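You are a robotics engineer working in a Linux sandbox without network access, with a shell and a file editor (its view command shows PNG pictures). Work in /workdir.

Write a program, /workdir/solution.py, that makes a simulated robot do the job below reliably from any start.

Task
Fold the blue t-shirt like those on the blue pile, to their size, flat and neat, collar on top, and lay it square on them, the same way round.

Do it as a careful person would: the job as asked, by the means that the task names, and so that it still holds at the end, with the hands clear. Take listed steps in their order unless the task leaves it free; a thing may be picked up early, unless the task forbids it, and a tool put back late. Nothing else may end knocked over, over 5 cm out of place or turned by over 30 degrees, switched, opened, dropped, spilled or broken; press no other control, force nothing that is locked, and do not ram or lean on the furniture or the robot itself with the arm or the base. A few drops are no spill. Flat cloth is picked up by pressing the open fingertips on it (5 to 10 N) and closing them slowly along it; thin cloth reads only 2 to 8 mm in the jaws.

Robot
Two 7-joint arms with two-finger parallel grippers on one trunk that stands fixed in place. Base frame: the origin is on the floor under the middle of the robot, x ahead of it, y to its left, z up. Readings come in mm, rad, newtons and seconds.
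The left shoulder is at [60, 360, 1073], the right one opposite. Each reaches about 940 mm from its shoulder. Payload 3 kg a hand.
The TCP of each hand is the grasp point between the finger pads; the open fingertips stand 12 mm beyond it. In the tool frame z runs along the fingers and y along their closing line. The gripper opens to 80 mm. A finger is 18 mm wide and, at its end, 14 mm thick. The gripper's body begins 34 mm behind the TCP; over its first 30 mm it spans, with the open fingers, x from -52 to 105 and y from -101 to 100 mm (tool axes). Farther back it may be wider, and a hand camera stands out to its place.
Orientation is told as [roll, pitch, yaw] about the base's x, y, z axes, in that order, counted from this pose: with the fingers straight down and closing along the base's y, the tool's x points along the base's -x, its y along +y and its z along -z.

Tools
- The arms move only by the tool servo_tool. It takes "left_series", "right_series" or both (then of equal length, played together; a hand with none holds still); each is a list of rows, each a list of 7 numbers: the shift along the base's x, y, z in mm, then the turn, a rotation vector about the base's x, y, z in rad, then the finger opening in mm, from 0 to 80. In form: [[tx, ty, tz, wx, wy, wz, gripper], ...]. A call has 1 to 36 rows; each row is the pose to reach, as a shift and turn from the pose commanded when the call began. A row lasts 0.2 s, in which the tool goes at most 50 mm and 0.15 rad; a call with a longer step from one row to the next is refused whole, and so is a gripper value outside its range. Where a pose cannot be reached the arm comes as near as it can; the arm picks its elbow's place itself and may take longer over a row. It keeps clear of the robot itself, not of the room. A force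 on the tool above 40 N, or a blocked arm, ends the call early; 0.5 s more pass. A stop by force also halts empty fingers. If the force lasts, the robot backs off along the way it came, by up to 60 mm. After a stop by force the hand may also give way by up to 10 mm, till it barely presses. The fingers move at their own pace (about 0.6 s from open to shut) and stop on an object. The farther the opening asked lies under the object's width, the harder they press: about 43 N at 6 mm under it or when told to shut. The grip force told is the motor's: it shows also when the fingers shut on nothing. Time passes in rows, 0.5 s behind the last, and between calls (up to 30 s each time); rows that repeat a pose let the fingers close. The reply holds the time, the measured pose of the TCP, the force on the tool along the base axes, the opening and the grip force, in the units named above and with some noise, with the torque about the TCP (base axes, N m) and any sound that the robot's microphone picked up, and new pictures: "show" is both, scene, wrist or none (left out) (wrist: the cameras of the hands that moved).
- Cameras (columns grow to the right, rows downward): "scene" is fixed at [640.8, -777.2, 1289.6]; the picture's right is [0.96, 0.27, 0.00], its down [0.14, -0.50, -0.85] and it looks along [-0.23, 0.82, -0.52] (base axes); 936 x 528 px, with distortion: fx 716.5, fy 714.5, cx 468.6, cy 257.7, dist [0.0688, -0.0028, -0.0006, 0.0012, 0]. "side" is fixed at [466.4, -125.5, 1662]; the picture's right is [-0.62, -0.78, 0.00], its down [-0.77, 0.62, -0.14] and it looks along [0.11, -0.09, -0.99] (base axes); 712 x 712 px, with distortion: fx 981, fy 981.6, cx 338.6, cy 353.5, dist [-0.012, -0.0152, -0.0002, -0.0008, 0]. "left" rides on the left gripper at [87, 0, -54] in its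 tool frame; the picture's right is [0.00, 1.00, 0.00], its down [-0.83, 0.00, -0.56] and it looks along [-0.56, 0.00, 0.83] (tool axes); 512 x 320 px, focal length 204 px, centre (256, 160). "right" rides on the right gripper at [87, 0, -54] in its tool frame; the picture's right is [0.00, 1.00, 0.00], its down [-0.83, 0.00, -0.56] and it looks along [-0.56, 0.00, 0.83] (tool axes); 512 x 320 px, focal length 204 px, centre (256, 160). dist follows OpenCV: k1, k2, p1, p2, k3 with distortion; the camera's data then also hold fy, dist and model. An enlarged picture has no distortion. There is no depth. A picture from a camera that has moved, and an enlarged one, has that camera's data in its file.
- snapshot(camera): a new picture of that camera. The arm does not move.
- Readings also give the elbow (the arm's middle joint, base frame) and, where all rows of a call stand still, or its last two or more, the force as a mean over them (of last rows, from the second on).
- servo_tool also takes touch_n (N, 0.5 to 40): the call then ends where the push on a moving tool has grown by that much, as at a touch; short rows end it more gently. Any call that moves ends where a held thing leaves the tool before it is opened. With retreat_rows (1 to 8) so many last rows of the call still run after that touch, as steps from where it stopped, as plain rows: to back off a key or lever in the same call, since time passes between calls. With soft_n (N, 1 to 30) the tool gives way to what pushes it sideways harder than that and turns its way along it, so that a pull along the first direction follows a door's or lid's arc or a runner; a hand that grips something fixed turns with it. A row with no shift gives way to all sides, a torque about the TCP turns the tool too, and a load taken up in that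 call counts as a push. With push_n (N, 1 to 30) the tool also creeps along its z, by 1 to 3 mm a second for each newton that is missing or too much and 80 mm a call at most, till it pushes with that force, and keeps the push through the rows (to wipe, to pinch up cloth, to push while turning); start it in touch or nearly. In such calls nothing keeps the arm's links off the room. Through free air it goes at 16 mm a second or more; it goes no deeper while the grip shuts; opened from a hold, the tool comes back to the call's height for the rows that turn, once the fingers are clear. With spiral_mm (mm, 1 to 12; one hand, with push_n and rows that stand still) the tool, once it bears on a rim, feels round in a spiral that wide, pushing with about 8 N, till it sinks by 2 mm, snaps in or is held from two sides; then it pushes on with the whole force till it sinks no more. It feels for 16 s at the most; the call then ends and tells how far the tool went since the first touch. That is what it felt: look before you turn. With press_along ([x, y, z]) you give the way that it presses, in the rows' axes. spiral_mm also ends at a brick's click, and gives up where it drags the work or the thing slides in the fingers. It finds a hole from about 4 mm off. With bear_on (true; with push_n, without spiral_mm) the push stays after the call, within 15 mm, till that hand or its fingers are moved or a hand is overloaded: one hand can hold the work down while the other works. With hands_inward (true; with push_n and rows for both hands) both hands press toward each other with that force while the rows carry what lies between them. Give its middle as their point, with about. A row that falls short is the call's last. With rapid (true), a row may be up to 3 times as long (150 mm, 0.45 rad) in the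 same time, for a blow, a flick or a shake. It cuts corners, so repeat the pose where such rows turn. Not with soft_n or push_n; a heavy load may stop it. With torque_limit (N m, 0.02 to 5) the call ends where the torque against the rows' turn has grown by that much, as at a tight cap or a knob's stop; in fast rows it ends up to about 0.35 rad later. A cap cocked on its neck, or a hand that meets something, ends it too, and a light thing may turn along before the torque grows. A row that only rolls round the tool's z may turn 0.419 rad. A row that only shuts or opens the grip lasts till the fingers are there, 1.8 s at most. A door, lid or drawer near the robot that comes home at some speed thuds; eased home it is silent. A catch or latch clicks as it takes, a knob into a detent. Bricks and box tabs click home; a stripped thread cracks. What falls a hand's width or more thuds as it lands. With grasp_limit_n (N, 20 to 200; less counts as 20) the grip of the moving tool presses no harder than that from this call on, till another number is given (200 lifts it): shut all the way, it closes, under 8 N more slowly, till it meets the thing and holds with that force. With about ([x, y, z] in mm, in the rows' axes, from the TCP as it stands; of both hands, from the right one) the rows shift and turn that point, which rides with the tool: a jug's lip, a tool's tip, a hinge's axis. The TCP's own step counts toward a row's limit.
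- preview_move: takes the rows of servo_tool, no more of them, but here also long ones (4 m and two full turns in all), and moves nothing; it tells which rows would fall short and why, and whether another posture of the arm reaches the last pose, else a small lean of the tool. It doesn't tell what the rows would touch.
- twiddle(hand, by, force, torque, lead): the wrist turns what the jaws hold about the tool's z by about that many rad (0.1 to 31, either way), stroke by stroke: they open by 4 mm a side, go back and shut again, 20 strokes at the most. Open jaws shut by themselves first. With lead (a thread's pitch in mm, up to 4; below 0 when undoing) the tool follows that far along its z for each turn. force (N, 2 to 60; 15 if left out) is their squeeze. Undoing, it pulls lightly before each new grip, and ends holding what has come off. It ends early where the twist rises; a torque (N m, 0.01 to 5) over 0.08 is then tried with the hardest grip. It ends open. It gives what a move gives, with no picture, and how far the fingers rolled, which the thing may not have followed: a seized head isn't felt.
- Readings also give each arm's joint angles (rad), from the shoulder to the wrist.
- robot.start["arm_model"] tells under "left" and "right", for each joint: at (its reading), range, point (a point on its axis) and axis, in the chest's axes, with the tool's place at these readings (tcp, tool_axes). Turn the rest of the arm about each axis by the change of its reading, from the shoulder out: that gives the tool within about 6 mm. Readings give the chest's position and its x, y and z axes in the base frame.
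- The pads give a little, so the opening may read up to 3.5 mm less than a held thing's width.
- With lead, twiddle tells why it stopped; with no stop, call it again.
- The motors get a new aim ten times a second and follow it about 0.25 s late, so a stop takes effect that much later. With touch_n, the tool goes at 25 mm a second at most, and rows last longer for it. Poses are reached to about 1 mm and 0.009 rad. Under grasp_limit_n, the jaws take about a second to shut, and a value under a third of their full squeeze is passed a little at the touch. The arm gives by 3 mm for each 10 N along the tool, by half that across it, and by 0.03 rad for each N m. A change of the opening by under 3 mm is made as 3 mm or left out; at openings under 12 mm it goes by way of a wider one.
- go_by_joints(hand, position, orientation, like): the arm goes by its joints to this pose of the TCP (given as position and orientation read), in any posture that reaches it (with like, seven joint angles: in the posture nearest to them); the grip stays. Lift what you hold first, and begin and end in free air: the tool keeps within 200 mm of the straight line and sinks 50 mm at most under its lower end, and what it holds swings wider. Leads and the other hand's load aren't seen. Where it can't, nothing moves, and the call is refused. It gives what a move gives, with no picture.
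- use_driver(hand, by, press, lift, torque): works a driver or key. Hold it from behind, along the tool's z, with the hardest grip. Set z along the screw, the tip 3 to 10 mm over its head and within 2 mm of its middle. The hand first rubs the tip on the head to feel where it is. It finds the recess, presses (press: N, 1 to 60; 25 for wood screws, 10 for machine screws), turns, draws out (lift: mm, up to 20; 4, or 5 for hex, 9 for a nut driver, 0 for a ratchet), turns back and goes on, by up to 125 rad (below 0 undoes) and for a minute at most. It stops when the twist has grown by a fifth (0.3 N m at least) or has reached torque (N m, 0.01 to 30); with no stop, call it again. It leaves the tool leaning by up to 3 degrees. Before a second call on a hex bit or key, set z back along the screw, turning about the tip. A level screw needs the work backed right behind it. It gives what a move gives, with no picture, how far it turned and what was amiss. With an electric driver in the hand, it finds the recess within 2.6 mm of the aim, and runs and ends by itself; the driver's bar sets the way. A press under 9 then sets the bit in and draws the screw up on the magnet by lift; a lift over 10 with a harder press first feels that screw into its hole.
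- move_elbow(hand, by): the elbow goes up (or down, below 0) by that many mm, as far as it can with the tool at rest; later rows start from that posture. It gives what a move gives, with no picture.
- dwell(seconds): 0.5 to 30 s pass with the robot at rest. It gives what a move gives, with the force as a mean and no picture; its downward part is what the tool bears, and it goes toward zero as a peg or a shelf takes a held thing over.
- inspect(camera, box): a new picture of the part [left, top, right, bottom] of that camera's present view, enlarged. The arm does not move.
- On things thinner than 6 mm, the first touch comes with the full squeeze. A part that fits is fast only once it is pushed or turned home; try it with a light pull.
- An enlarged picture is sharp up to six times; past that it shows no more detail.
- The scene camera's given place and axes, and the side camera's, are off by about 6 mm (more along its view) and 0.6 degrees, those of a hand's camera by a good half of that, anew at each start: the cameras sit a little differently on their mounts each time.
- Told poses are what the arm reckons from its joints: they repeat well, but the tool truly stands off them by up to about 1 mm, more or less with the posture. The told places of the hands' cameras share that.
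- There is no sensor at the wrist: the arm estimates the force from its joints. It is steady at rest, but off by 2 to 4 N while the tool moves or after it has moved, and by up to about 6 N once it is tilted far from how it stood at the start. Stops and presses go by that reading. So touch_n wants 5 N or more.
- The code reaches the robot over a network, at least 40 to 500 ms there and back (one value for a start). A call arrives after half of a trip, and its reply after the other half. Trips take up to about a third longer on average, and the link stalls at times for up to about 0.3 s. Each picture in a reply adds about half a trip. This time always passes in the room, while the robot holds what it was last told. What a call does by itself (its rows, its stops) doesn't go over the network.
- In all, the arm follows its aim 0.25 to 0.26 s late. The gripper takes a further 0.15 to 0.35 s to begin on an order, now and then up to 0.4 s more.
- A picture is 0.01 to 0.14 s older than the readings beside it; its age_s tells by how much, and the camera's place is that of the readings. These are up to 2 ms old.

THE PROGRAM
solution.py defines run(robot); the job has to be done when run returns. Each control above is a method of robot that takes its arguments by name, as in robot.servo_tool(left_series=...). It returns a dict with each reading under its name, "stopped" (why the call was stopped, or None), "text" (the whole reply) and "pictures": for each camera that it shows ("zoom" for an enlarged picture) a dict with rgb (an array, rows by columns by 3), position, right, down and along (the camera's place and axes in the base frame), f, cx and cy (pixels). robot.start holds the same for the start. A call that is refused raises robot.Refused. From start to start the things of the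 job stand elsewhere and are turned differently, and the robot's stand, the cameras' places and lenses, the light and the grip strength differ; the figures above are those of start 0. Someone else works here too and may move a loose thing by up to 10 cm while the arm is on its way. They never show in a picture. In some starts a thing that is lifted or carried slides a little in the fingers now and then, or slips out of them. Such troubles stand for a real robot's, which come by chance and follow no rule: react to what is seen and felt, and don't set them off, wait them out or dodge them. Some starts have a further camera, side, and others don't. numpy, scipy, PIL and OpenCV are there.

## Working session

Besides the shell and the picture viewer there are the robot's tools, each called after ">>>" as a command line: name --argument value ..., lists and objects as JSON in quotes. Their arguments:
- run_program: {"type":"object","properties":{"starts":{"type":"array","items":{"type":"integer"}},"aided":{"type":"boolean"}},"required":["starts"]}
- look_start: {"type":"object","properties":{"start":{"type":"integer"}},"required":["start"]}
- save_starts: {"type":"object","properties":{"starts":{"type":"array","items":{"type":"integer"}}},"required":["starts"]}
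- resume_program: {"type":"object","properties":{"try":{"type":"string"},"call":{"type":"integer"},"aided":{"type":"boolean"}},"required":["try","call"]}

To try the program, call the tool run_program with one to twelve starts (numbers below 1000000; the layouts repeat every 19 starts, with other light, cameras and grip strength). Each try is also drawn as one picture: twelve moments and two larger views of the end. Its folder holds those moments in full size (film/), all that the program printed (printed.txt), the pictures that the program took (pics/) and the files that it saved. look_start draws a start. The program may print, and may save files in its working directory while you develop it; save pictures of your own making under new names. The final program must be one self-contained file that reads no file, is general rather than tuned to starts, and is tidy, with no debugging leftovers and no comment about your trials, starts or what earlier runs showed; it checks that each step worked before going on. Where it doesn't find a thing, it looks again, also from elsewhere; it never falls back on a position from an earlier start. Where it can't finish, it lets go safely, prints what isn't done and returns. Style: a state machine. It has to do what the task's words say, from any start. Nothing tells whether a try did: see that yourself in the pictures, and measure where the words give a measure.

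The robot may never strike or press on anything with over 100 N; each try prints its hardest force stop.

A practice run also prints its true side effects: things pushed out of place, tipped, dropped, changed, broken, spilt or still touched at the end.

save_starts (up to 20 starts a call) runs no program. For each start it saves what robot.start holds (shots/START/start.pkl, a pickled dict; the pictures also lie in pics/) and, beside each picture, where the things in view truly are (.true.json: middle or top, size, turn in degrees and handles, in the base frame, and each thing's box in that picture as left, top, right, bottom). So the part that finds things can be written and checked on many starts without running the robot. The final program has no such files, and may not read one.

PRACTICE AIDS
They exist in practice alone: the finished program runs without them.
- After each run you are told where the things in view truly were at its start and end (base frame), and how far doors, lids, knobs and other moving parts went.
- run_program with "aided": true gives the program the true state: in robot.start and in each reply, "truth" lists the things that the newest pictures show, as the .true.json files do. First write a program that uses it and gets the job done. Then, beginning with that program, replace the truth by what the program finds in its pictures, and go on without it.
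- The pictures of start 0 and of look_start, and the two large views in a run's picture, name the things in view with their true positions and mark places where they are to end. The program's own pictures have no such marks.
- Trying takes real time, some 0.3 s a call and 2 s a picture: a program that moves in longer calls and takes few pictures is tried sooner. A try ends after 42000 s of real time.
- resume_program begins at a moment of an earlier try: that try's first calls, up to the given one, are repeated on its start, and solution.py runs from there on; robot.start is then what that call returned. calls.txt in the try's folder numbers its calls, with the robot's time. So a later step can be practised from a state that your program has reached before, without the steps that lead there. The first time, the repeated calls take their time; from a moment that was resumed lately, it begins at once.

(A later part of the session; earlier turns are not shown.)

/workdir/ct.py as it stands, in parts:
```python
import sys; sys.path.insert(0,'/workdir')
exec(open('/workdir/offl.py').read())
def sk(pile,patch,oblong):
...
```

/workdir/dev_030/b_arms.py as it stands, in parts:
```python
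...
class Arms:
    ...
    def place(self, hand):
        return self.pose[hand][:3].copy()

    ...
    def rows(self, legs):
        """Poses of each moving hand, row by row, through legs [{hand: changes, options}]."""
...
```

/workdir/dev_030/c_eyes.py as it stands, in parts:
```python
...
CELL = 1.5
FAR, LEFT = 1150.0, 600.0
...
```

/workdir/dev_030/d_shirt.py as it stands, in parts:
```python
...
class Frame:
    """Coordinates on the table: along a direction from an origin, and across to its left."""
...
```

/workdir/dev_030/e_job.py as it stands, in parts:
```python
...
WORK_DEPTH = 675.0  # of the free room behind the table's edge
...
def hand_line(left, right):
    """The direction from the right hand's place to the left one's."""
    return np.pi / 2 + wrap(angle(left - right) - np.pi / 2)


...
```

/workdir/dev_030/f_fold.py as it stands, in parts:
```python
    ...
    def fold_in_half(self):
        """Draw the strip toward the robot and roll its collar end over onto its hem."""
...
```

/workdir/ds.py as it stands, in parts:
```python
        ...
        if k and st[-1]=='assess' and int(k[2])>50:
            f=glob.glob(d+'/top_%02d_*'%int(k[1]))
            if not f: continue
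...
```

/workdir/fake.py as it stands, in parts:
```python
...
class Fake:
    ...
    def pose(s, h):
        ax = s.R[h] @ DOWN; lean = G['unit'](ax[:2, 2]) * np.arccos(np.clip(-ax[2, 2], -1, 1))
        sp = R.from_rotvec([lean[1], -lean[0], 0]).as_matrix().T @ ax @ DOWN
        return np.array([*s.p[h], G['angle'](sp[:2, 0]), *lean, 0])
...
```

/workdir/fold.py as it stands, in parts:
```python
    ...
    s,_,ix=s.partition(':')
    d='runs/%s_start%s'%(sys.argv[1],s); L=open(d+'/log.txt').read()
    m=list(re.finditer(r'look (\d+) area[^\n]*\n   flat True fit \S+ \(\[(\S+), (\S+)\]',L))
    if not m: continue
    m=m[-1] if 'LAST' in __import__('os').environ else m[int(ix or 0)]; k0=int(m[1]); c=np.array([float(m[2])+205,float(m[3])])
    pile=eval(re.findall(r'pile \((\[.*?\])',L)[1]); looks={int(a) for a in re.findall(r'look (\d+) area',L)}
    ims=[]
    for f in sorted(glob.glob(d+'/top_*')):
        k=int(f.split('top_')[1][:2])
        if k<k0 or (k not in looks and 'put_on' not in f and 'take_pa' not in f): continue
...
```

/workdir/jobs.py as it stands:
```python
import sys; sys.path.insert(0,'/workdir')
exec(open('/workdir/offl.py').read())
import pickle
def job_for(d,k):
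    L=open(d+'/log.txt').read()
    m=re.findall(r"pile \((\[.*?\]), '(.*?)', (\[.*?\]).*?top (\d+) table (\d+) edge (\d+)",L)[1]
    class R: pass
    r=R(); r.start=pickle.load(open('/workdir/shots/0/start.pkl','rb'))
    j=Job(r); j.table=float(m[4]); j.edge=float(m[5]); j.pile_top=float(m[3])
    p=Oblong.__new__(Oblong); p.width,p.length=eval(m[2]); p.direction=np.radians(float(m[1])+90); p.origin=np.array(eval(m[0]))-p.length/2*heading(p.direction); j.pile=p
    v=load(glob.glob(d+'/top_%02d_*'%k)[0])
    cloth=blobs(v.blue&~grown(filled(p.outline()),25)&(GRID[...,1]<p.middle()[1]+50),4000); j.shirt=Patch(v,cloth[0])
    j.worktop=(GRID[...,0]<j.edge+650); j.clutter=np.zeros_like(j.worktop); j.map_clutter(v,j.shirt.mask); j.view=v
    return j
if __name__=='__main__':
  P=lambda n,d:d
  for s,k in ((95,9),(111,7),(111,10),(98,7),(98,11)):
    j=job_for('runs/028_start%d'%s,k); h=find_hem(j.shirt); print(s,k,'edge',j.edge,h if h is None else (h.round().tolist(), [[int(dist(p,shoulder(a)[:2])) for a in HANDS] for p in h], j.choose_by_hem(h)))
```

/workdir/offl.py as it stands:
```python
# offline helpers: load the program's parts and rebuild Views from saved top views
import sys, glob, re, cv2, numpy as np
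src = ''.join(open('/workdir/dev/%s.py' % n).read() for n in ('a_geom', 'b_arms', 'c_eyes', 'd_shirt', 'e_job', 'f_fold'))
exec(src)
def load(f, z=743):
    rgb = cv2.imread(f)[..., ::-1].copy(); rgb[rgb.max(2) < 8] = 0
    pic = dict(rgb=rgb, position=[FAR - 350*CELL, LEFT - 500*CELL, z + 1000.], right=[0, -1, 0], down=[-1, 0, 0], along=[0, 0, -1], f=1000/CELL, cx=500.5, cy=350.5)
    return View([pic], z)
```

View /workdir/v/a.jpg

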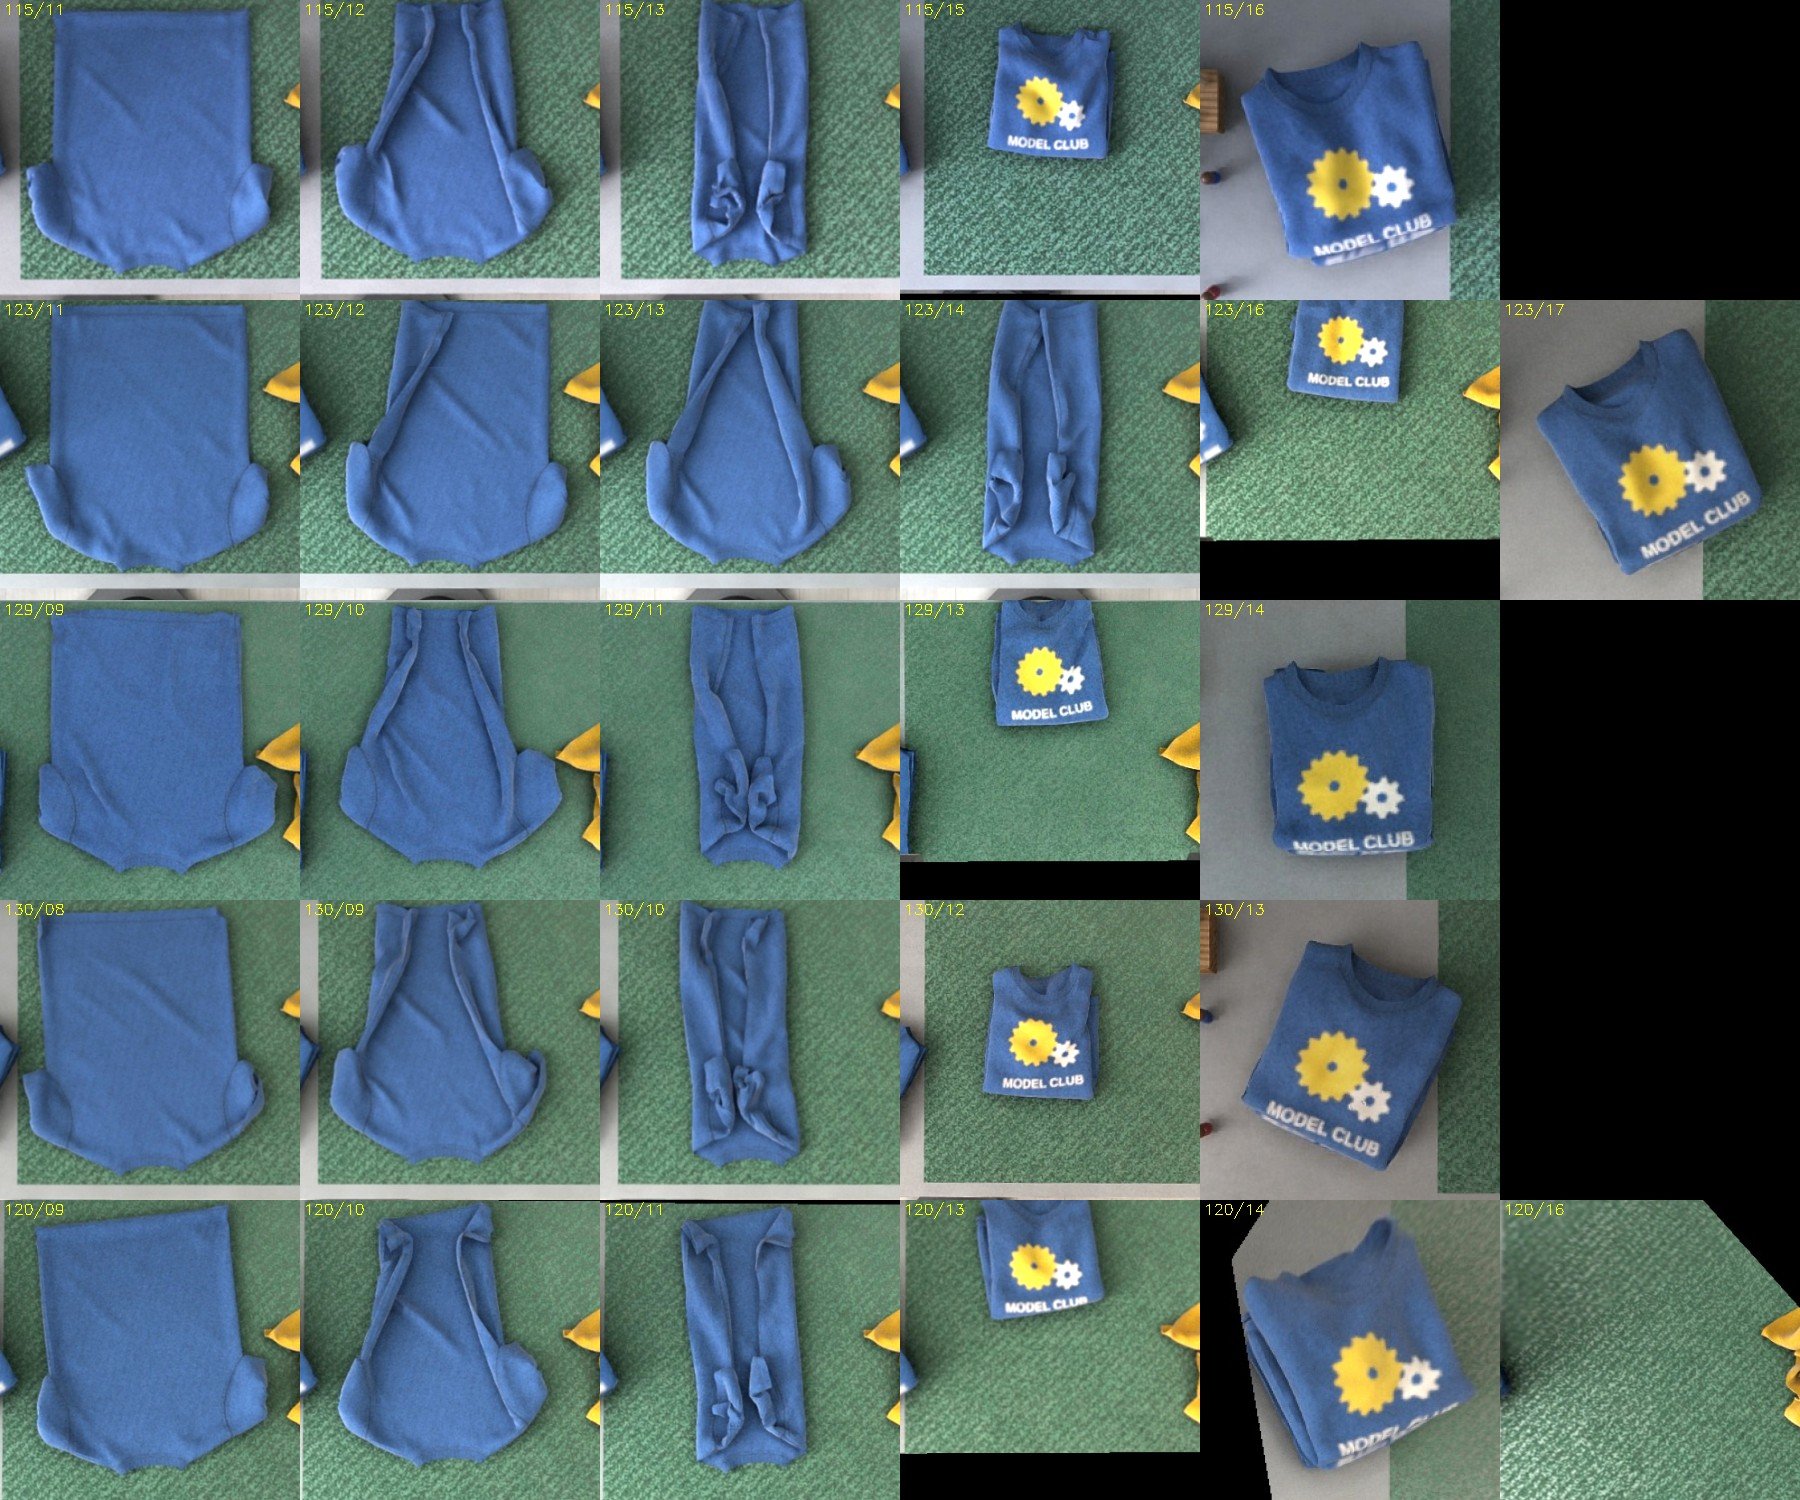

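```bash
cd /workdir; N=6 W=300 python3 fold.py 030 117 119 124 126 128; sed -n '/lay_on_pile/,$p' runs/030_start120/log.txt | cut -c1-230 | head -60; sed -n '/lay_on_pile/,$p' runs/030_start124/log.txt | cut -c1-230 | head -60
```

```text
[5623/436 #152] lay_on_pile
   SIDES [95, 96]
   let go {'l': ([451, 290, 809], 50.0), 'r': ([522, 155, 809], 50.0)}
[6138/452 #158] check
   !! #159 left hand out of reach, approached as far as the arm can: row 4 (row 4: joint 5, 6 at its end (1 is at the shoulder); short by 19.0 mm and 0.122 rad)
   move_elbow left [-0.1  0.2  0.1  2.3 -2.9 -0.6  1.7]
   !! #161 left hand out of reach, approached as far as the arm can: row 2 (row 2: joint 5, 6 at its end (1 is at the shoulder); short by 19.0 mm and 0.035 rad)
   move_elbow left [-0.1  0.2  0.1  2.3 -2.9 -0.6  1.6]
   !! #163 left hand out of reach, approached as far as the arm can: row 2 (row 2: joint 5, 6 at its end (1 is at the shoulder); short by 10.0 mm and 0.052 rad)
   move_elbow left [-0.1  0.1  0.1  2.3 -2.9 -0.6  1.6]
   truth [[595, 349, 804], [673, 225, 791], [582, 253, 787], [580, 347, 792], [669, 300, 789]] {'centre': [574.0, 271.0, 795.0], 'corners': [[448.0, 309.0, 791.0], [526.0, 144.0, 799.0], [700.0, 218.0, 798.0], [622.0, 394.0, 804.0
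   CHECK along [-1, 16] across [17, 29]
[6146/459 #168] clear_pile
   !! #169 left hand out of reach, approached as far as the arm can: row 2 (row 2: joint 5, 6 at its end (1 is at the shoulder); short by 8.0 mm and 0.017 rad)
   move_elbow left [ 0.   0.1  0.   2.3 -2.9 -0.6  1.6]
   !! #171 left hand out of reach, approached as far as the arm can: row 2 (row 2: joint 5, 6 at its end (1 is at the shoulder); short by 28.0 mm and 0.035 rad)
   move_elbow left [-0.   0.1  0.   2.3 -2.9 -0.6  1.5]
   !! #173 left hand out of reach, approached as far as the arm can: row 2 (row 2: joint 5, 6 at its end (1 is at the shoulder); short by 10.0 mm and 0.035 rad)
   move_elbow left [-0.   0.1  0.   2.3 -2.9 -0.6  1.5]
   !! #175 left hand out of reach, approached as far as the arm can: row 1 (row 1: joint 5, 6 at its end (1 is at the shoulder); short by 34.0 mm and 0.105 rad)
   !! #179 left hand out of reach, approached as far as the arm can: row 6 (row 6: joint 5, 6 at its end (1 is at the shoulder); short by 7.0 mm and 0.07 rad)
   move_elbow left [ 0.2  0.3 -0.2  2.1 -2.8 -0.6  1.9]
   !! #181 left hand out of reach, approached as far as the arm can: row 2 (row 2: joint 5, 6 at its end (1 is at the shoulder); short by 32.0 mm and 0.07 rad)
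   move_elbow left [ 0.2  0.3 -0.2  2.1 -2.8 -0.6  1.8]
   !! #183 left hand out of reach, approached as far as the arm can: row 2 (row 2: joint 5, 6 at its end (1 is at the shoulder); short by 7.0 mm and 0.07 rad)
   move_elbow left [ 0.2  0.3 -0.2  2.1 -2.9 -0.6  1.9]
   pinch {'l': ([494, 297, 904], 76.8, [0.0, 0.0, 0.0], -0.2)}
[6272/499 #184] recover
[6272/499 #184] assess
   !! #185 left hand out of reach, approached as far as the arm can: row 2 (row 2: joint 5, 6 at its end (1 is at the shoulder); short by 32.0 mm and 0.07 rad)
   move_elbow left [ 0.2  0.3 -0.2  2.1 -2.9 -0.6  1.9]
   !! #187 left hand out of reach, approached as far as the arm can: row 2 (row 2: joint 5, 6 at its end (1 is at the shoulder); short by 35.0 mm and 0.07 rad)
   move_elbow left [ 0.2  0.3 -0.2  2.2 -2.9 -0.6  1.8]
   !! #189 left hand out of reach, approached as far as the arm can: row 2 (row 2: joint 5, 6 at its end (1 is at the shoulder); short by 31.0 mm and 0.07 rad)
   move_elbow left [ 0.2  0.2 -0.2  2.2 -2.9 -0.6  1.8]
   !! #194 left hand out of reach, approached as far as the arm can: row 2 (row 2: joint 5, 6 at its end (1 is at the shoulder); short by 38.0 mm and 0.07 rad)
   move_elbow left [ 0.2  0.2 -0.2  2.2 -2.9 -0.6  1.8]
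   !! #196 left hand out of reach, approached as far as the arm can: row 2 (row 2: joint 5, 6 at its end (1 is at the shoulder); short by 37.0 mm and 0.07 rad)
   move_elbow left [ 0.2  0.2 -0.2  2.2 -2.9 -0.6  1.8]
   !! #198 left hand out of reach, approached as far as the arm can: row 2 (row 2: joint 5, 6 at its end (1 is at the shoulder); short by 37.0 mm and 0.07 rad)
   move_elbow left [ 0.2  0.2 -0.2  2.2 -2.9 -0.6  1.7]
   look 16 area 4 gear None ([[595, 349, 804], [673, 225, 791], [582, 253, 787], [580, 347, 792], [669, 300, 789]], 0.28, 819.0)
[6285/513 #202] hang_by_corner
[6285/513 #202] draw_out
[6285/513 #202] assess
   !! #203 left hand out of reach, approached as far as the arm can: row 2 (row 2: joint 5, 6 at its end (1 is at the shoulder); short by 37.0 mm and 0.07 rad)
   move_elbow left [ 0.2  0.2 -0.2  2.2 -2.9 -0.6  1.7]
   !! #205 left hand out of reach, approached as far as the arm can: row 2 (row 2: joint 5, 6 at its end (1 is at the shoulder); short by 36.0 mm and 0.07 rad)
   move_elbow left [ 0.2  0.2 -0.2  2.2 -2.9 -0.6  1.7]
   !! #207 left hand out of reach, approached as far as the arm can: row 2 (row 2: joint 5, 6 at its end (1 is at the shoulder); short by 41.0 mm and 0.087 rad)
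   move_elbow left [ 0.2  0.2 -0.2  2.2 -2.9 -0.6  1.7]
   look 17 area 6 gear None ([[595, 349, 804], [673, 225, 791], [582, 253, 787], [580, 347, 792], [669, 300, 789]], 0.28, 819.0)
[6291/519 #211] hang_by_corner
[6291/519 #211] draw_out
[6291/519 #211] assess
   !! #212 left hand out of reach, approached as far as the arm can: row 2 (row 2: joint 5, 6 at its end (1 is at the shoulder); short by 41.0 mm and 0.087 rad)
   move_elbow left [ 0.2  0.2 -0.2  2.2 -2.9 -0.6  1.7]
   !! #214 left hand out of reach, approached as far as the arm can: row 2 (row 2: joint 5, 6 at its end (1 is at the shoulder); short by 41.0 mm and 0.087 rad)
   move_elbow left [ 0.2  0.2 -0.3  2.2 -2.9 -0.6  1.7]
   !! #216 left hand out of reach, approached as far as the arm can: row 2 (row 2: joint 5, 6 at its end (1 is at the shoulder); short by 40.0 mm and 0.087 rad)
[7029/505 #161] lay_on_pile
   SIDES [124, 102]
   let go {'l': ([682, 273, 816], 50.3), 'r': ([595, 137, 809], 49.5)}
[7419/520 #167] check
   move_elbow right [-0.4 -0.4 -0.2  2.2 -0.1  1.3 -2.4]
   truth [[849, 154, 790], [760, 52, 790], [786, 92, 787], [802, 137, 793], [834, 96, 777]] {'centre': [738.0, 146.0, 791.0], 'corners': [[593.0, 118.0, 787.0], [764.0, -2.0, 785.0], [879.0, 213.0, 782.0], [706.0, 277.0, 790.0]], 
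   CHECK along [-4, 11] across [29, 33]
[7427/527 #173] clear_pile
   pinch {'l': ([736, 150, 800], 3.9, [0.0, 0.0, 0.0], 0.1)}
[7787/560 #181] recover
   spot [478, -114] 0.00
[7970/568 #183] assess
   let go {'l': ([548, -114, 850], 3.9)}
   look 16 area 22 gear [549, -97] ([[644, -108, 741], [559, -112, 741], [617, -115, 753], [600, -106, 802], [590, -136, 775]], 0.15, 850.0)
[8023/575 #188] hang_by_corner
[8023/575 #188] draw_out
   pinch {'r': ([593, -170, 758], 8.2, [1.8, -0.0, 0.0], 0.3)}
   spot [530, -366] 1.10
   let go {'r': ([530, -366, 870], 7.4)}
   truth [[316, -639, 791], [382, -669, 837], [395, -665, 992], [425, -583, 903], [426, -662, 1076]] {'centre': [392.0, -618.0, 988.0], 'corners': [[299.0, -599.0, 878.0], [383.0, -682.0, 820.0], [457.0, -647.0, 1042.0], [437.0, -
```

View /workdir/v/a.jpg

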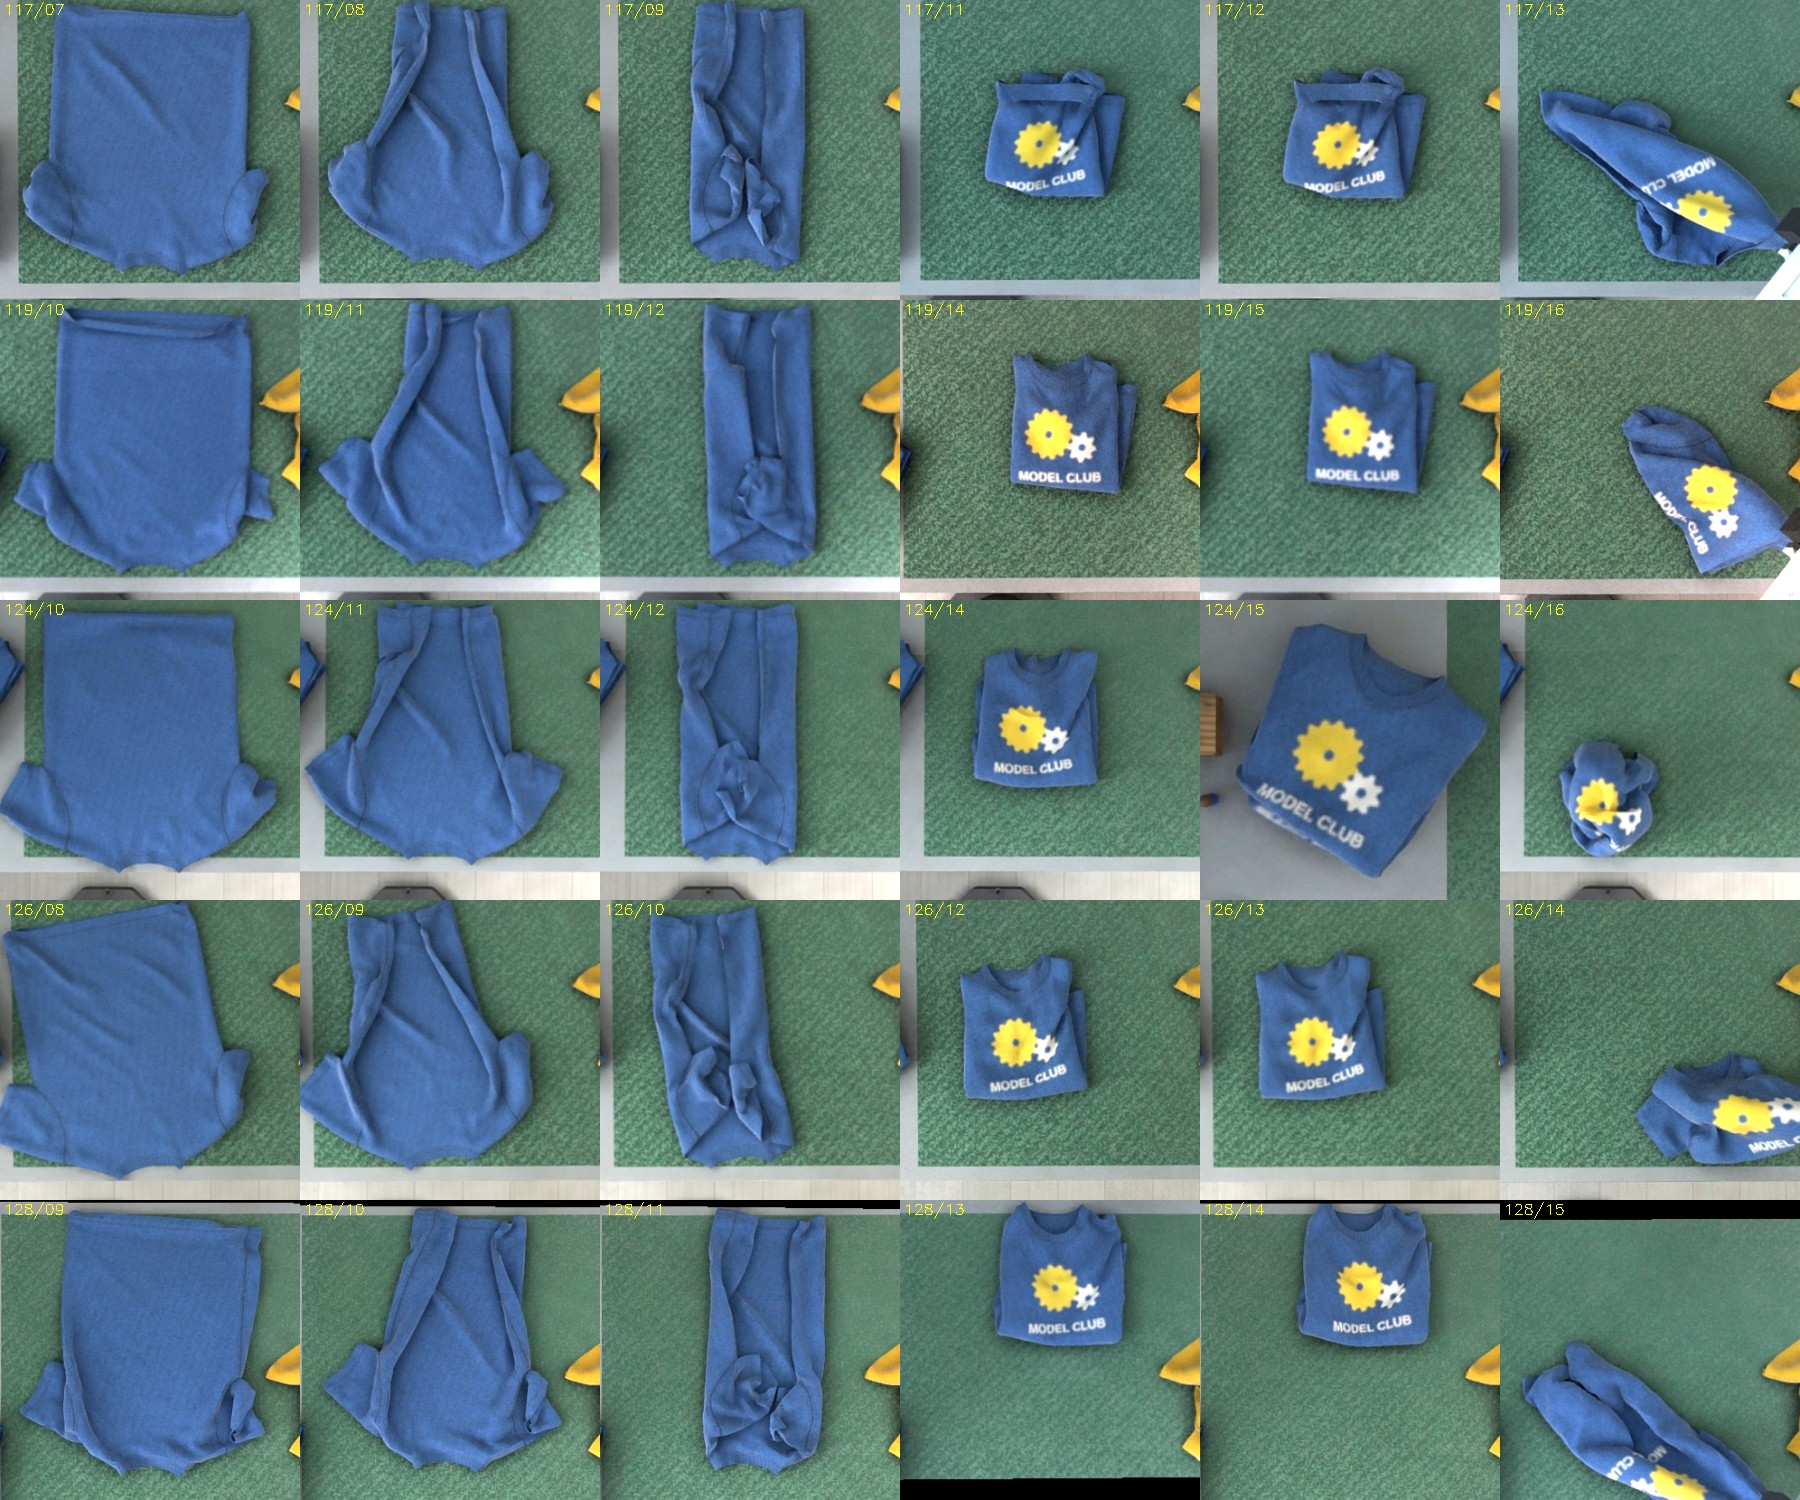

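```bash
cd /workdir; for s in 117 119 126 130 124 115 128 129 120 123; do echo "== $s"; sed -n '/fold_in_half/,/take_packet/p' runs/030_start$s/log.txt | cut -c1-200 | head -6; done; n=$(grep fold_in_half runs/030_start117/log.txt | head -1 | sed 's/.*#//; s/].*//'); sed -n "$((n)),$((n+9))p" runs/030_start117/calls.txt | cut -c1-700
```

```text
== 117
[3554/306 #104] fold_in_half
   oblong L 443 W 186 out 4 fill 0.94 [375, -277] -0.02 90/-90 93/-92 93/-94 93/-96 96/-93 94/-92 89/-88 gear None
   pinch {'l': ([426, -204, 758], 1.5, [-1.6, -0.0, -0.2], 0.4), 'r': ([422, -353, 757], 6.2, [1.5, 0.0, 0.2], 0.1)}
   let go {'l': ([674, -208, 777], 1.2), 'r': ([670, -359, 777], 3.0)}
[4235/347 #111] take_packet
== 119
[6772/486 #148] fold_in_half
   oblong L 437 W 179 out 3 fill 0.95 [374, -245] 0.02 85/-89 88/-91 88/-91 89/-88 91/-87 91/-86 89/-87 gear None
   move_elbow left [-1.7 -0.6  2.7  2.   0.7  0.6 -1. ]
   pinch {'l': ([406, -175, 757], 1.9, [-1.6, 0.0, -0.2], 2.6), 'r': ([408, -316, 758], 2.2, [1.6, -0.0, 0.2], -0.6)}
   let go {'l': ([701, -169, 777], 1.9), 'r': ([703, -313, 777], 2.1)}
[7251/524 #156] take_packet
== 126
[4399/339 #119] fold_in_half
   oblong L 435 W 189 out 6 fill 0.92 [513, -174] 0.15 87/-100 96/-95 94/-83 96/-89 97/-90 89/-95 83/-94 gear None
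   pinch {'l': ([543, -100, 758], 6.5, [-1.4, 0.0, -0.2], 0.3), 'r': ([565, -250, 758], 6.9, [1.7, -0.0, 0.2], -0.3)}
   let go {'l': ([795, -60, 777], 2.1), 'r': ([818, -213, 777], 3.8)}
[4923/371 #126] take_packet
== 130
[4802/365 #117] fold_in_half
   oblong L 447 W 175 out 4 fill 0.93 [386, -329] 0.06 87/-91 83/-88 83/-81 88/-80 92/-86 88/-88 83/-83 gear None
   move_elbow left [-1.8 -0.7  2.8  1.7  0.5  0.6 -0.8]
   pinch {'l': ([422, -256, 758], 2.5, [-1.5, 0.0, -0.2], 2.6), 'r': ([430, -402, 757], 6.2, [1.6, -0.0, 0.2], 0.2)}
   let go {'l': ([677, -238, 777], 2.5), 'r': ([687, -387, 777], 5.5)}
[5523/407 #125] take_packet
== 124
[6221/443 #141] fold_in_half
   oblong L 434 W 194 out 4 fill 0.95 [446, -164] 0.01 94/-95 96/-98 96/-97 96/-96 95/-95 100/-100 101/-96 gear None
   pinch {'l': ([489, -87, 757], 2.0, [-1.6, 0.0, -0.2], 0.3), 'r': ([488, -242, 757], 2.3, [1.6, -0.0, 0.2], -0.1)}
   let go {'l': ([767, -83, 789], 2.0), 'r': ([768, -242, 778], 2.3)}
[6638/472 #148] take_packet
== 115
[6492/546 #173] fold_in_half
   oblong L 442 W 186 out 4 fill 0.96 [378, -179] -0.01 96/-94 97/-91 92/-91 93/-93 92/-94 88/-92 86/-85 gear None
   pinch {'l': ([412, -103, 758], 2.3, [-1.6, -0.0, -0.2], 0.2), 'r': ([410, -258, 758], 6.6, [1.6, 0.0, 0.2], -0.3)}
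   let go {'l': ([747, -106, 778], 2.3), 'r': ([745, -264, 778], 3.0)}
[6968/580 #180] take_packet
== 128
[5087/425 #142] fold_in_half
   oblong L 438 W 193 out 3 fill 0.93 [386, -39] -0.03 94/-91 99/-98 97/-97 94/-98 91/-96 96/-94 92/-93 gear None
   pinch {'l': ([435, 35, 758], 1.7, [-1.6, -0.0, -0.2], 0.3), 'r': ([430, -110, 757], 3.9, [1.5, 0.0, 0.2], 0.4)}
   let go {'l': ([783, 28, 777], 1.7), 'r': ([779, -122, 777], 3.9)}
[5496/452 #149] take_packet
== 129
[4946/411 #132] fold_in_half
   oblong L 438 W 179 out 5 fill 0.93 [372, -24] 0.03 84/-77 82/-83 86/-88 91/-91 88/-91 94/-88 89/-82 gear None
   pinch {'l': ([408, 51, 756], 2.1, [-1.5, 0.0, -0.2], 0.4), 'r': ([409, -87, 758], 3.6, [1.6, -0.0, 0.2], 0.4)}
   let go {'l': ([788, 63, 778], 2.1), 'r': ([791, -81, 778], 3.6)}
[5413/442 #139] take_packet
== 120
[4706/372 #132] fold_in_half
   oblong L 432 W 183 out 4 fill 0.95 [381, -70] 0.07 91/-91 86/-92 85/-91 90/-90 93/-90 93/-89 90/-94 gear None
   pinch {'l': ([408, 6, 758], 2.0, [-1.5, 0.0, -0.2], 0.3), 'r': ([418, -142, 757], 5.4, [1.6, -0.0, 0.2], 0.3)}
   let go {'l': ([818, 37, 777], 2.0), 'r': ([829, -115, 777], 2.4)}
[5234/404 #139] take_packet
== 123
[6480/520 #173] fold_in_half
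   oblong L 444 W 186 out 2 fill 0.95 [376, 1] -0.04 93/-91 92/-93 92/-93 95/-95 94/-91 89/-85 77/-79 gear None
   pinch {'l': ([412, 76, 757], 2.5, [-1.6, -0.0, -0.2], 0.3), 'r': ([404, -76, 757], 2.7, [1.5, 0.0, 0.2], 0.4)}
   let go {'l': ([834, 59, 777], 2.3), 'r': ([827, -96, 777], 2.7)}
[6894/549 #180] take_packet
104 307.3 s inspect
105 314.2 s servo_tool
106 316.0 s servo_tool
107 319.7 s servo_tool
108 323.4 s servo_tool
109 337.3 s servo_tool
110 343.6 s servo_tool
111 347.1 s servo_tool
112 351.0 s servo_tool
113 351.3 s snapshot
```

```bash
cd /workdir; cat > fh.py <<'E'
exec(open('/workdir/jobs.py').read().split("if __name__")[0])
P=lambda n,d:d
for s,k in ((117,9),(119,12),(126,10),(130,10),(124,12),(115,13)):
    d='runs/030_start%d'%s; j=job_for(d,k); L=open(d+'/log.txt').read()
    j.axis=Frame([0,0],0.0); j.arms.bound=j.edge+WORK_DEPTH
    def pinch(poses,o):
        for h in poses: j.arms.pose[h]=poses[h].copy()
        line = hand_line(j.arms.place("left"), j.arms.place("right"))
        j.twist.update({h: j.arms.pose[h][3] - line for h in poses}); return True
    def carry(*legs):
        r=j.arms.rows(legs); print('==',s,len(r['left']))
        for a,b in list(zip(r['left'],r['right']))[1:16:2]: print(a[:3].round(),a[3:6].round(2),b[:3].round(),b[3:6].round(2))
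        return False
    j.pinch=pinch; j.carry=carry; j.fold_in_half()
E
python3 fh.py
```

```text
== 117 26
[ 382. -201.  765.] [-1.59 -0.   -0.22] [ 379. -352.  765.] [ 1.55 -0.07  0.22]
[ 336. -200.  777.] [-1.59 -0.   -0.22] [ 333. -351.  777.] [ 1.55 -0.32  0.21]
[ 290. -199.  788.] [-1.59 -0.   -0.22] [ 286. -350.  788.] [ 1.55 -0.53  0.2 ]
[ 280. -198.  813.] [-1.59 -0.   -0.22] [ 277. -350.  813.] [ 1.55 -0.6   0.19]
[ 316. -199.  841.] [-1.59 -0.   -0.22] [ 313. -351.  841.] [ 1.55 -0.45  0.2 ]
[ 363. -200.  849.] [-1.59 -0.   -0.22] [ 360. -352.  849.] [ 1.55 -0.25  0.21]
[ 412. -201.  849.] [-1.59 -0.   -0.22] [ 408. -353.  849.] [ 1.55 -0.02  0.22]
[ 460. -202.  849.] [-1.59 -0.   -0.22] [ 457. -354.  849.] [1.55 0.   0.22]
== 119 27
[ 371. -175.  764.] [-1.55  0.   -0.22] [ 374. -317.  764.] [ 1.59 -0.1   0.21]
[ 335. -175.  774.] [-1.55  0.   -0.22] [ 338. -318.  774.] [ 1.59 -0.3   0.18]
[ 288. -176.  787.] [-1.55  0.   -0.22] [ 291. -319.  787.] [ 1.59 -0.53  0.13]
[ 278. -176.  813.] [-1.55  0.   -0.22] [ 281. -320.  813.] [ 1.59 -0.59  0.11]
[ 314. -175.  841.] [-1.55  0.   -0.22] [ 317. -319.  841.] [ 1.59 -0.45  0.15]
[ 361. -174.  849.] [-1.55  0.   -0.22] [ 364. -318.  849.] [ 1.59 -0.23  0.19]
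[ 411. -173.  849.] [-1.55  0.   -0.22] [ 414. -317.  849.] [ 1.59 -0.    0.22]
[ 461. -172.  849.] [-1.55  0.   -0.22] [ 464. -316.  849.] [ 1.59 -0.    0.22]
== 126 27
[ 495. -107.  765.] [-1.42  0.03 -0.22] [ 517. -258.  765.] [ 1.72 -0.03  0.22]
[ 449. -114.  777.] [-1.42  0.03 -0.22] [ 472. -265.  777.] [ 1.72 -0.03  0.22]
[ 403. -120.  788.] [-1.42  0.03 -0.22] [ 426. -272.  788.] [ 1.72 -0.03  0.22]
[ 394. -122.  813.] [-1.42  0.03 -0.22] [ 416. -274.  813.] [ 1.72 -0.03  0.22]
[ 429. -116.  841.] [-1.42  0.03 -0.22] [ 452. -268.  841.] [ 1.72 -0.03  0.22]
[ 475. -110.  849.] [-1.42  0.03 -0.22] [ 498. -262.  849.] [ 1.72 -0.03  0.22]
[ 522. -102.  849.] [-1.42  0.03 -0.22] [ 545. -254.  849.] [ 1.72 -0.03  0.22]
[570. -95. 849.] [-1.42  0.03 -0.22] [ 592. -247.  849.] [ 1.72 -0.03  0.22]
== 130 27
[ 376. -257.  765.] [-1.51  0.01 -0.22] [ 385. -403.  765.] [ 1.63 -0.01  0.22]
[ 330. -260.  777.] [-1.51  0.01 -0.22] [ 338. -406.  777.] [ 1.63 -0.23  0.26]
[ 284. -262.  788.] [-1.51  0.01 -0.22] [ 292. -409.  788.] [ 1.63 -0.42  0.31]
[ 274. -263.  813.] [-1.51  0.01 -0.22] [ 283. -410.  813.] [ 1.63 -0.48  0.32]
[ 310. -260.  841.] [-1.51  0.01 -0.22] [ 319. -408.  841.] [ 1.63 -0.36  0.28]
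[ 356. -258.  849.] [-1.51  0.01 -0.22] [ 364. -405.  849.] [ 1.63 -0.17  0.24]
[ 403. -255.  849.] [-1.51  0.01 -0.22] [ 411. -403.  849.] [ 1.63 -0.01  0.22]
[ 449. -252.  849.] [-1.51  0.01 -0.22] [ 458. -400.  849.] [ 1.63 -0.01  0.22]
== 124 27
[444. -87. 766.] [-1.56  0.   -0.22] [ 445. -242.  766.] [ 1.58 -0.    0.22]
[400. -87. 778.] [-1.56  0.   -0.22] [ 402. -243.  778.] [ 1.58 -0.    0.22]
[357. -88. 789.] [-1.56  0.   -0.22] [ 358. -244.  789.] [ 1.58 -0.17  0.15]
[348. -88. 814.] [-1.56  0.   -0.22] [ 350. -244.  814.] [ 1.58 -0.23  0.13]
[384. -87. 842.] [-1.56  0.   -0.22] [ 386. -244.  842.] [ 1.58 -0.09  0.19]
[431. -87. 850.] [-1.56  0.   -0.22] [ 433. -243.  850.] [ 1.58 -0.    0.22]
[479. -86. 850.] [-1.56  0.   -0.22] [ 481. -243.  850.] [ 1.58 -0.    0.22]
[527. -86. 850.] [-1.56  0.   -0.22] [ 528. -242.  850.] [ 1.58 -0.    0.22]
== 115 26
[ 372. -101.  771.] [-1.58 -0.   -0.22] [ 370. -258.  771.] [ 1.56 -0.1   0.19]
[ 331. -100.  787.] [-1.58 -0.   -0.22] [ 329. -258.  787.] [ 1.56 -0.31  0.1 ]
[ 324. -100.  814.] [-1.58 -0.   -0.22] [ 322. -258.  814.] [ 1.56 -0.36  0.08]
[ 360. -100.  842.] [-1.58 -0.   -0.22] [ 358. -258.  842.] [ 1.56 -0.22  0.14]
[ 406. -101.  850.] [-1.58 -0.   -0.22] [ 403. -259.  850.] [ 1.56 -0.03  0.21]
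[ 451. -102.  850.] [-1.58 -0.   -0.22] [ 449. -260.  850.] [1.56 0.   0.22]
[ 497. -102.  850.] [-1.58 -0.   -0.22] [ 495. -260.  850.] [1.56 0.   0.22]
[ 543. -103.  850.] [-1.58 -0.   -0.22] [ 541. -261.  850.] [1.56 0.   0.22]
```

```bash
cd /workdir; cat > ov.py <<'E'
# ov.py RUN starts : strip and packet with pinch places and expected lines
exec(open('/workdir/offl.py').read())
out=[]
for s in sys.argv[2:]:
    d='runs/%s_start%s'%(sys.argv[1],s); L=open(d+'/log.txt').read()
    m=re.search(r"look (\d+) area[^\n]*\n(?:\[[^\n]*\n)*?[^\n]*fold_in_half\n   oblong L (\d+) W (\d+) [^\[]*(\[.*?\]) (\S+).*?pinch \{'l': \((\[.*?\]).*?'r': \((\[.*?\]).*?let go \{'l': \((\[.*?\]).*?'r': \((\[.*?\]).*?look (\d+)",L,re.S)
    f=Frame(eval(m[4]),float(m[5])); Ls,W=int(m[2]),int(m[3]); row=[]
    for k,pts in ((int(m[1]),(m[6],m[7])),(int(m[10]),(m[8],m[9]))):
        im=cv2.imread(glob.glob(d+'/top_%02d_*'%k)[0]); im=cv2.convertScaleAbs(im,alpha=1.5); im=cv2.resize(im,None,fx=2,fy=2,interpolation=cv2.INTER_CUBIC)
        px=lambda p:tuple(int(v) for v in ((np.array([FAR,LEFT])-np.asarray(p)[:2])/CELL*2)[::-1])
        for c in (1,-1): cv2.line(im,px(f.place([0,c*W/2])),px(f.place([520,c*W/2])),(0,0,255),1)
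        for p in pts: cv2.circle(im,px(eval(p)),4,(0,255,255),1)
        x,y=px(f.place([245,0])); im=im[y-340:y+340,x-190:x+190].copy(); cv2.putText(im,s,(3,14),0,.5,(0,255,255),1); row.append(im)
    out.append(np.hstack(row))
while len(out)%2: out.append(out[0]*0)
cv2.imwrite('v/a.jpg',np.vstack([np.hstack(out[i:i+2]) for i in range(0,len(out),2)]),[1,90])
E
python3 ov.py 030 117 119 126 130
```

```text
(no output)
```

View /workdir/v/a.jpg

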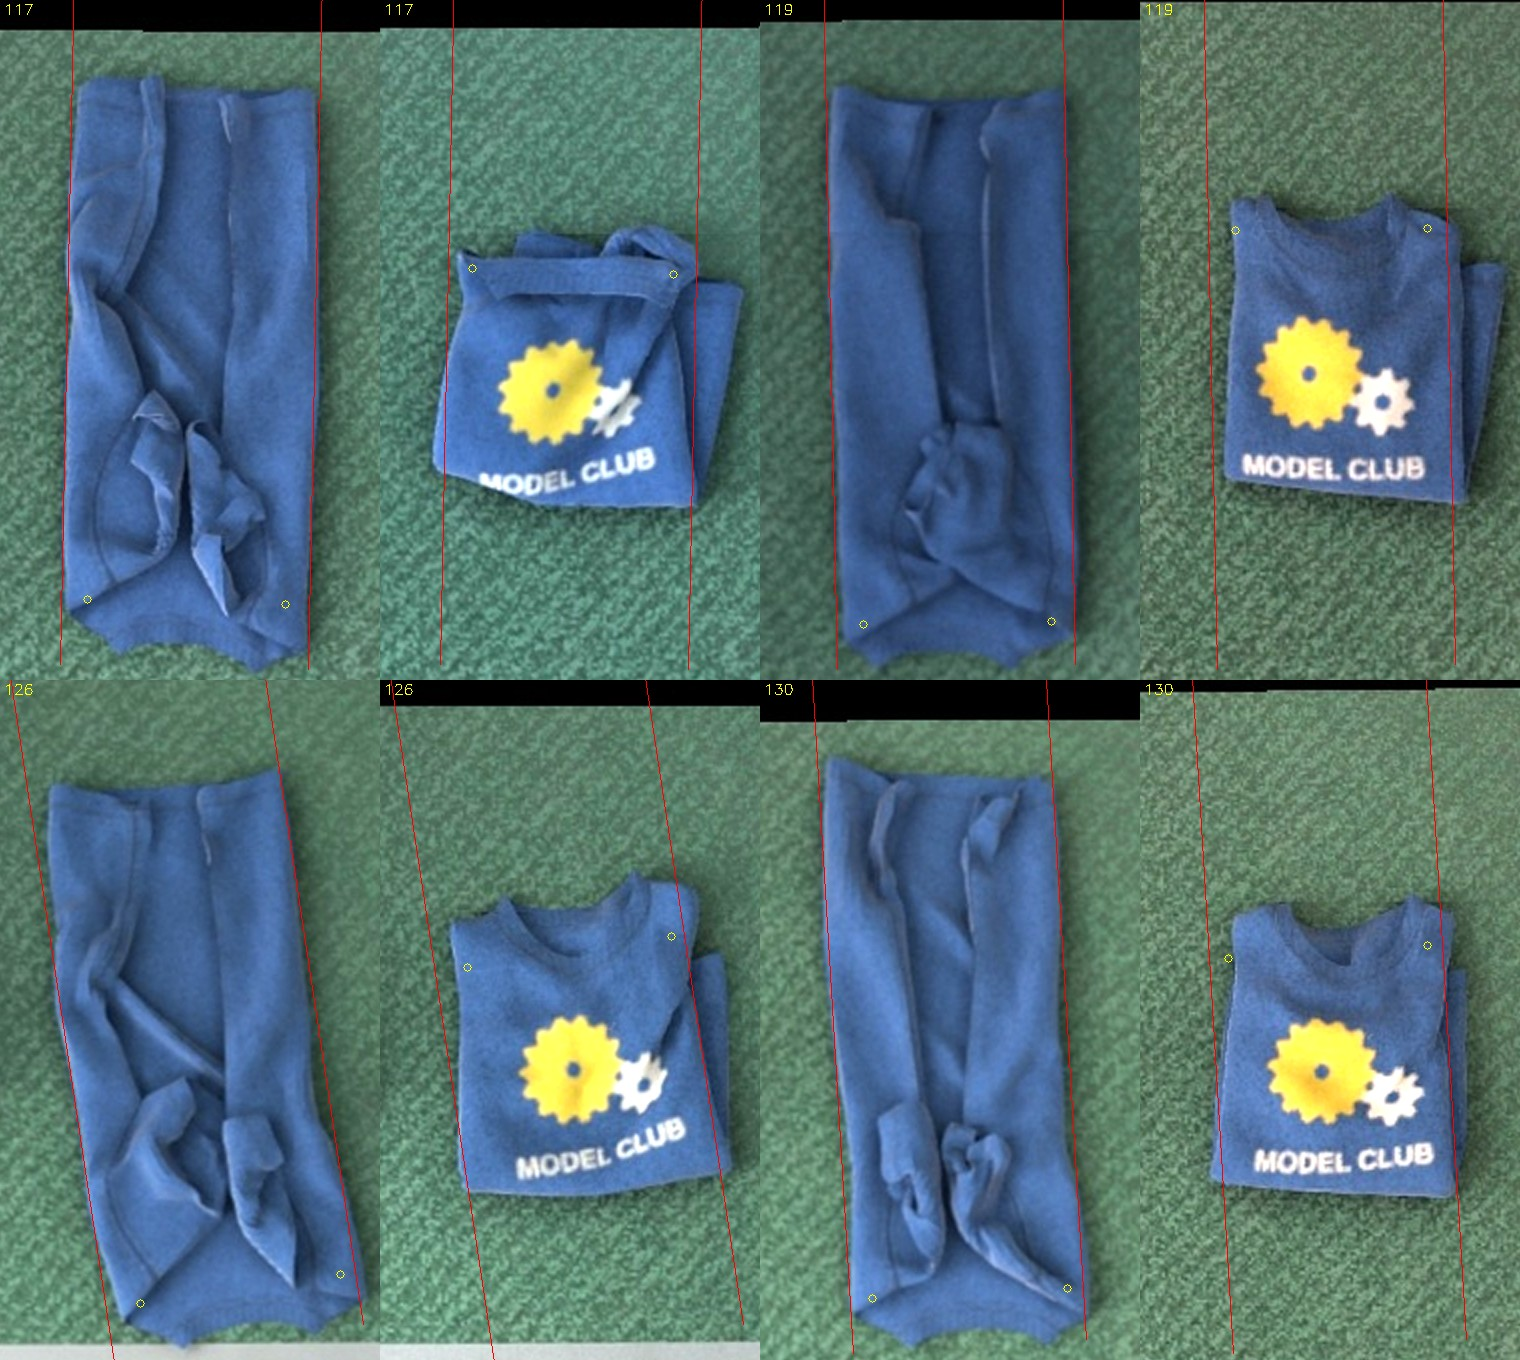

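```bash
cd /workdir; ls runs/030_start124/film; python3 - <<'E'
import cv2,glob
f=sorted(glob.glob('/workdir/runs/030_start124/film/*'))
im=cv2.imread('/workdir/runs/030_start124/film.png'); print(im.shape); h=im.shape[0]
cv2.imwrite('/workdir/v/a.jpg',im[h//2:])
E
tail -12 runs/030_start124/calls.txt
```

```text
00_0s.png
01_31s.png
02_53s.png
03_83s.png
04_119s.png
05_161s.png
06_207s.png
07_275s.png
08_354s.png
09_443s.png
10_525s.png
11_607s.png
(1000, 1280, 3)
185 575.1 s servo_tool
186 575.3 s snapshot
187 575.6 s inspect
188 575.9 s inspect
189 580.0 s servo_tool
190 581.0 s servo_tool
191 584.4 s servo_tool
192 592.6 s servo_tool
193 600.8 s servo_tool
194 601.7 s servo_tool
195 604.1 s servo_tool
196 606.7 s servo_tool
```

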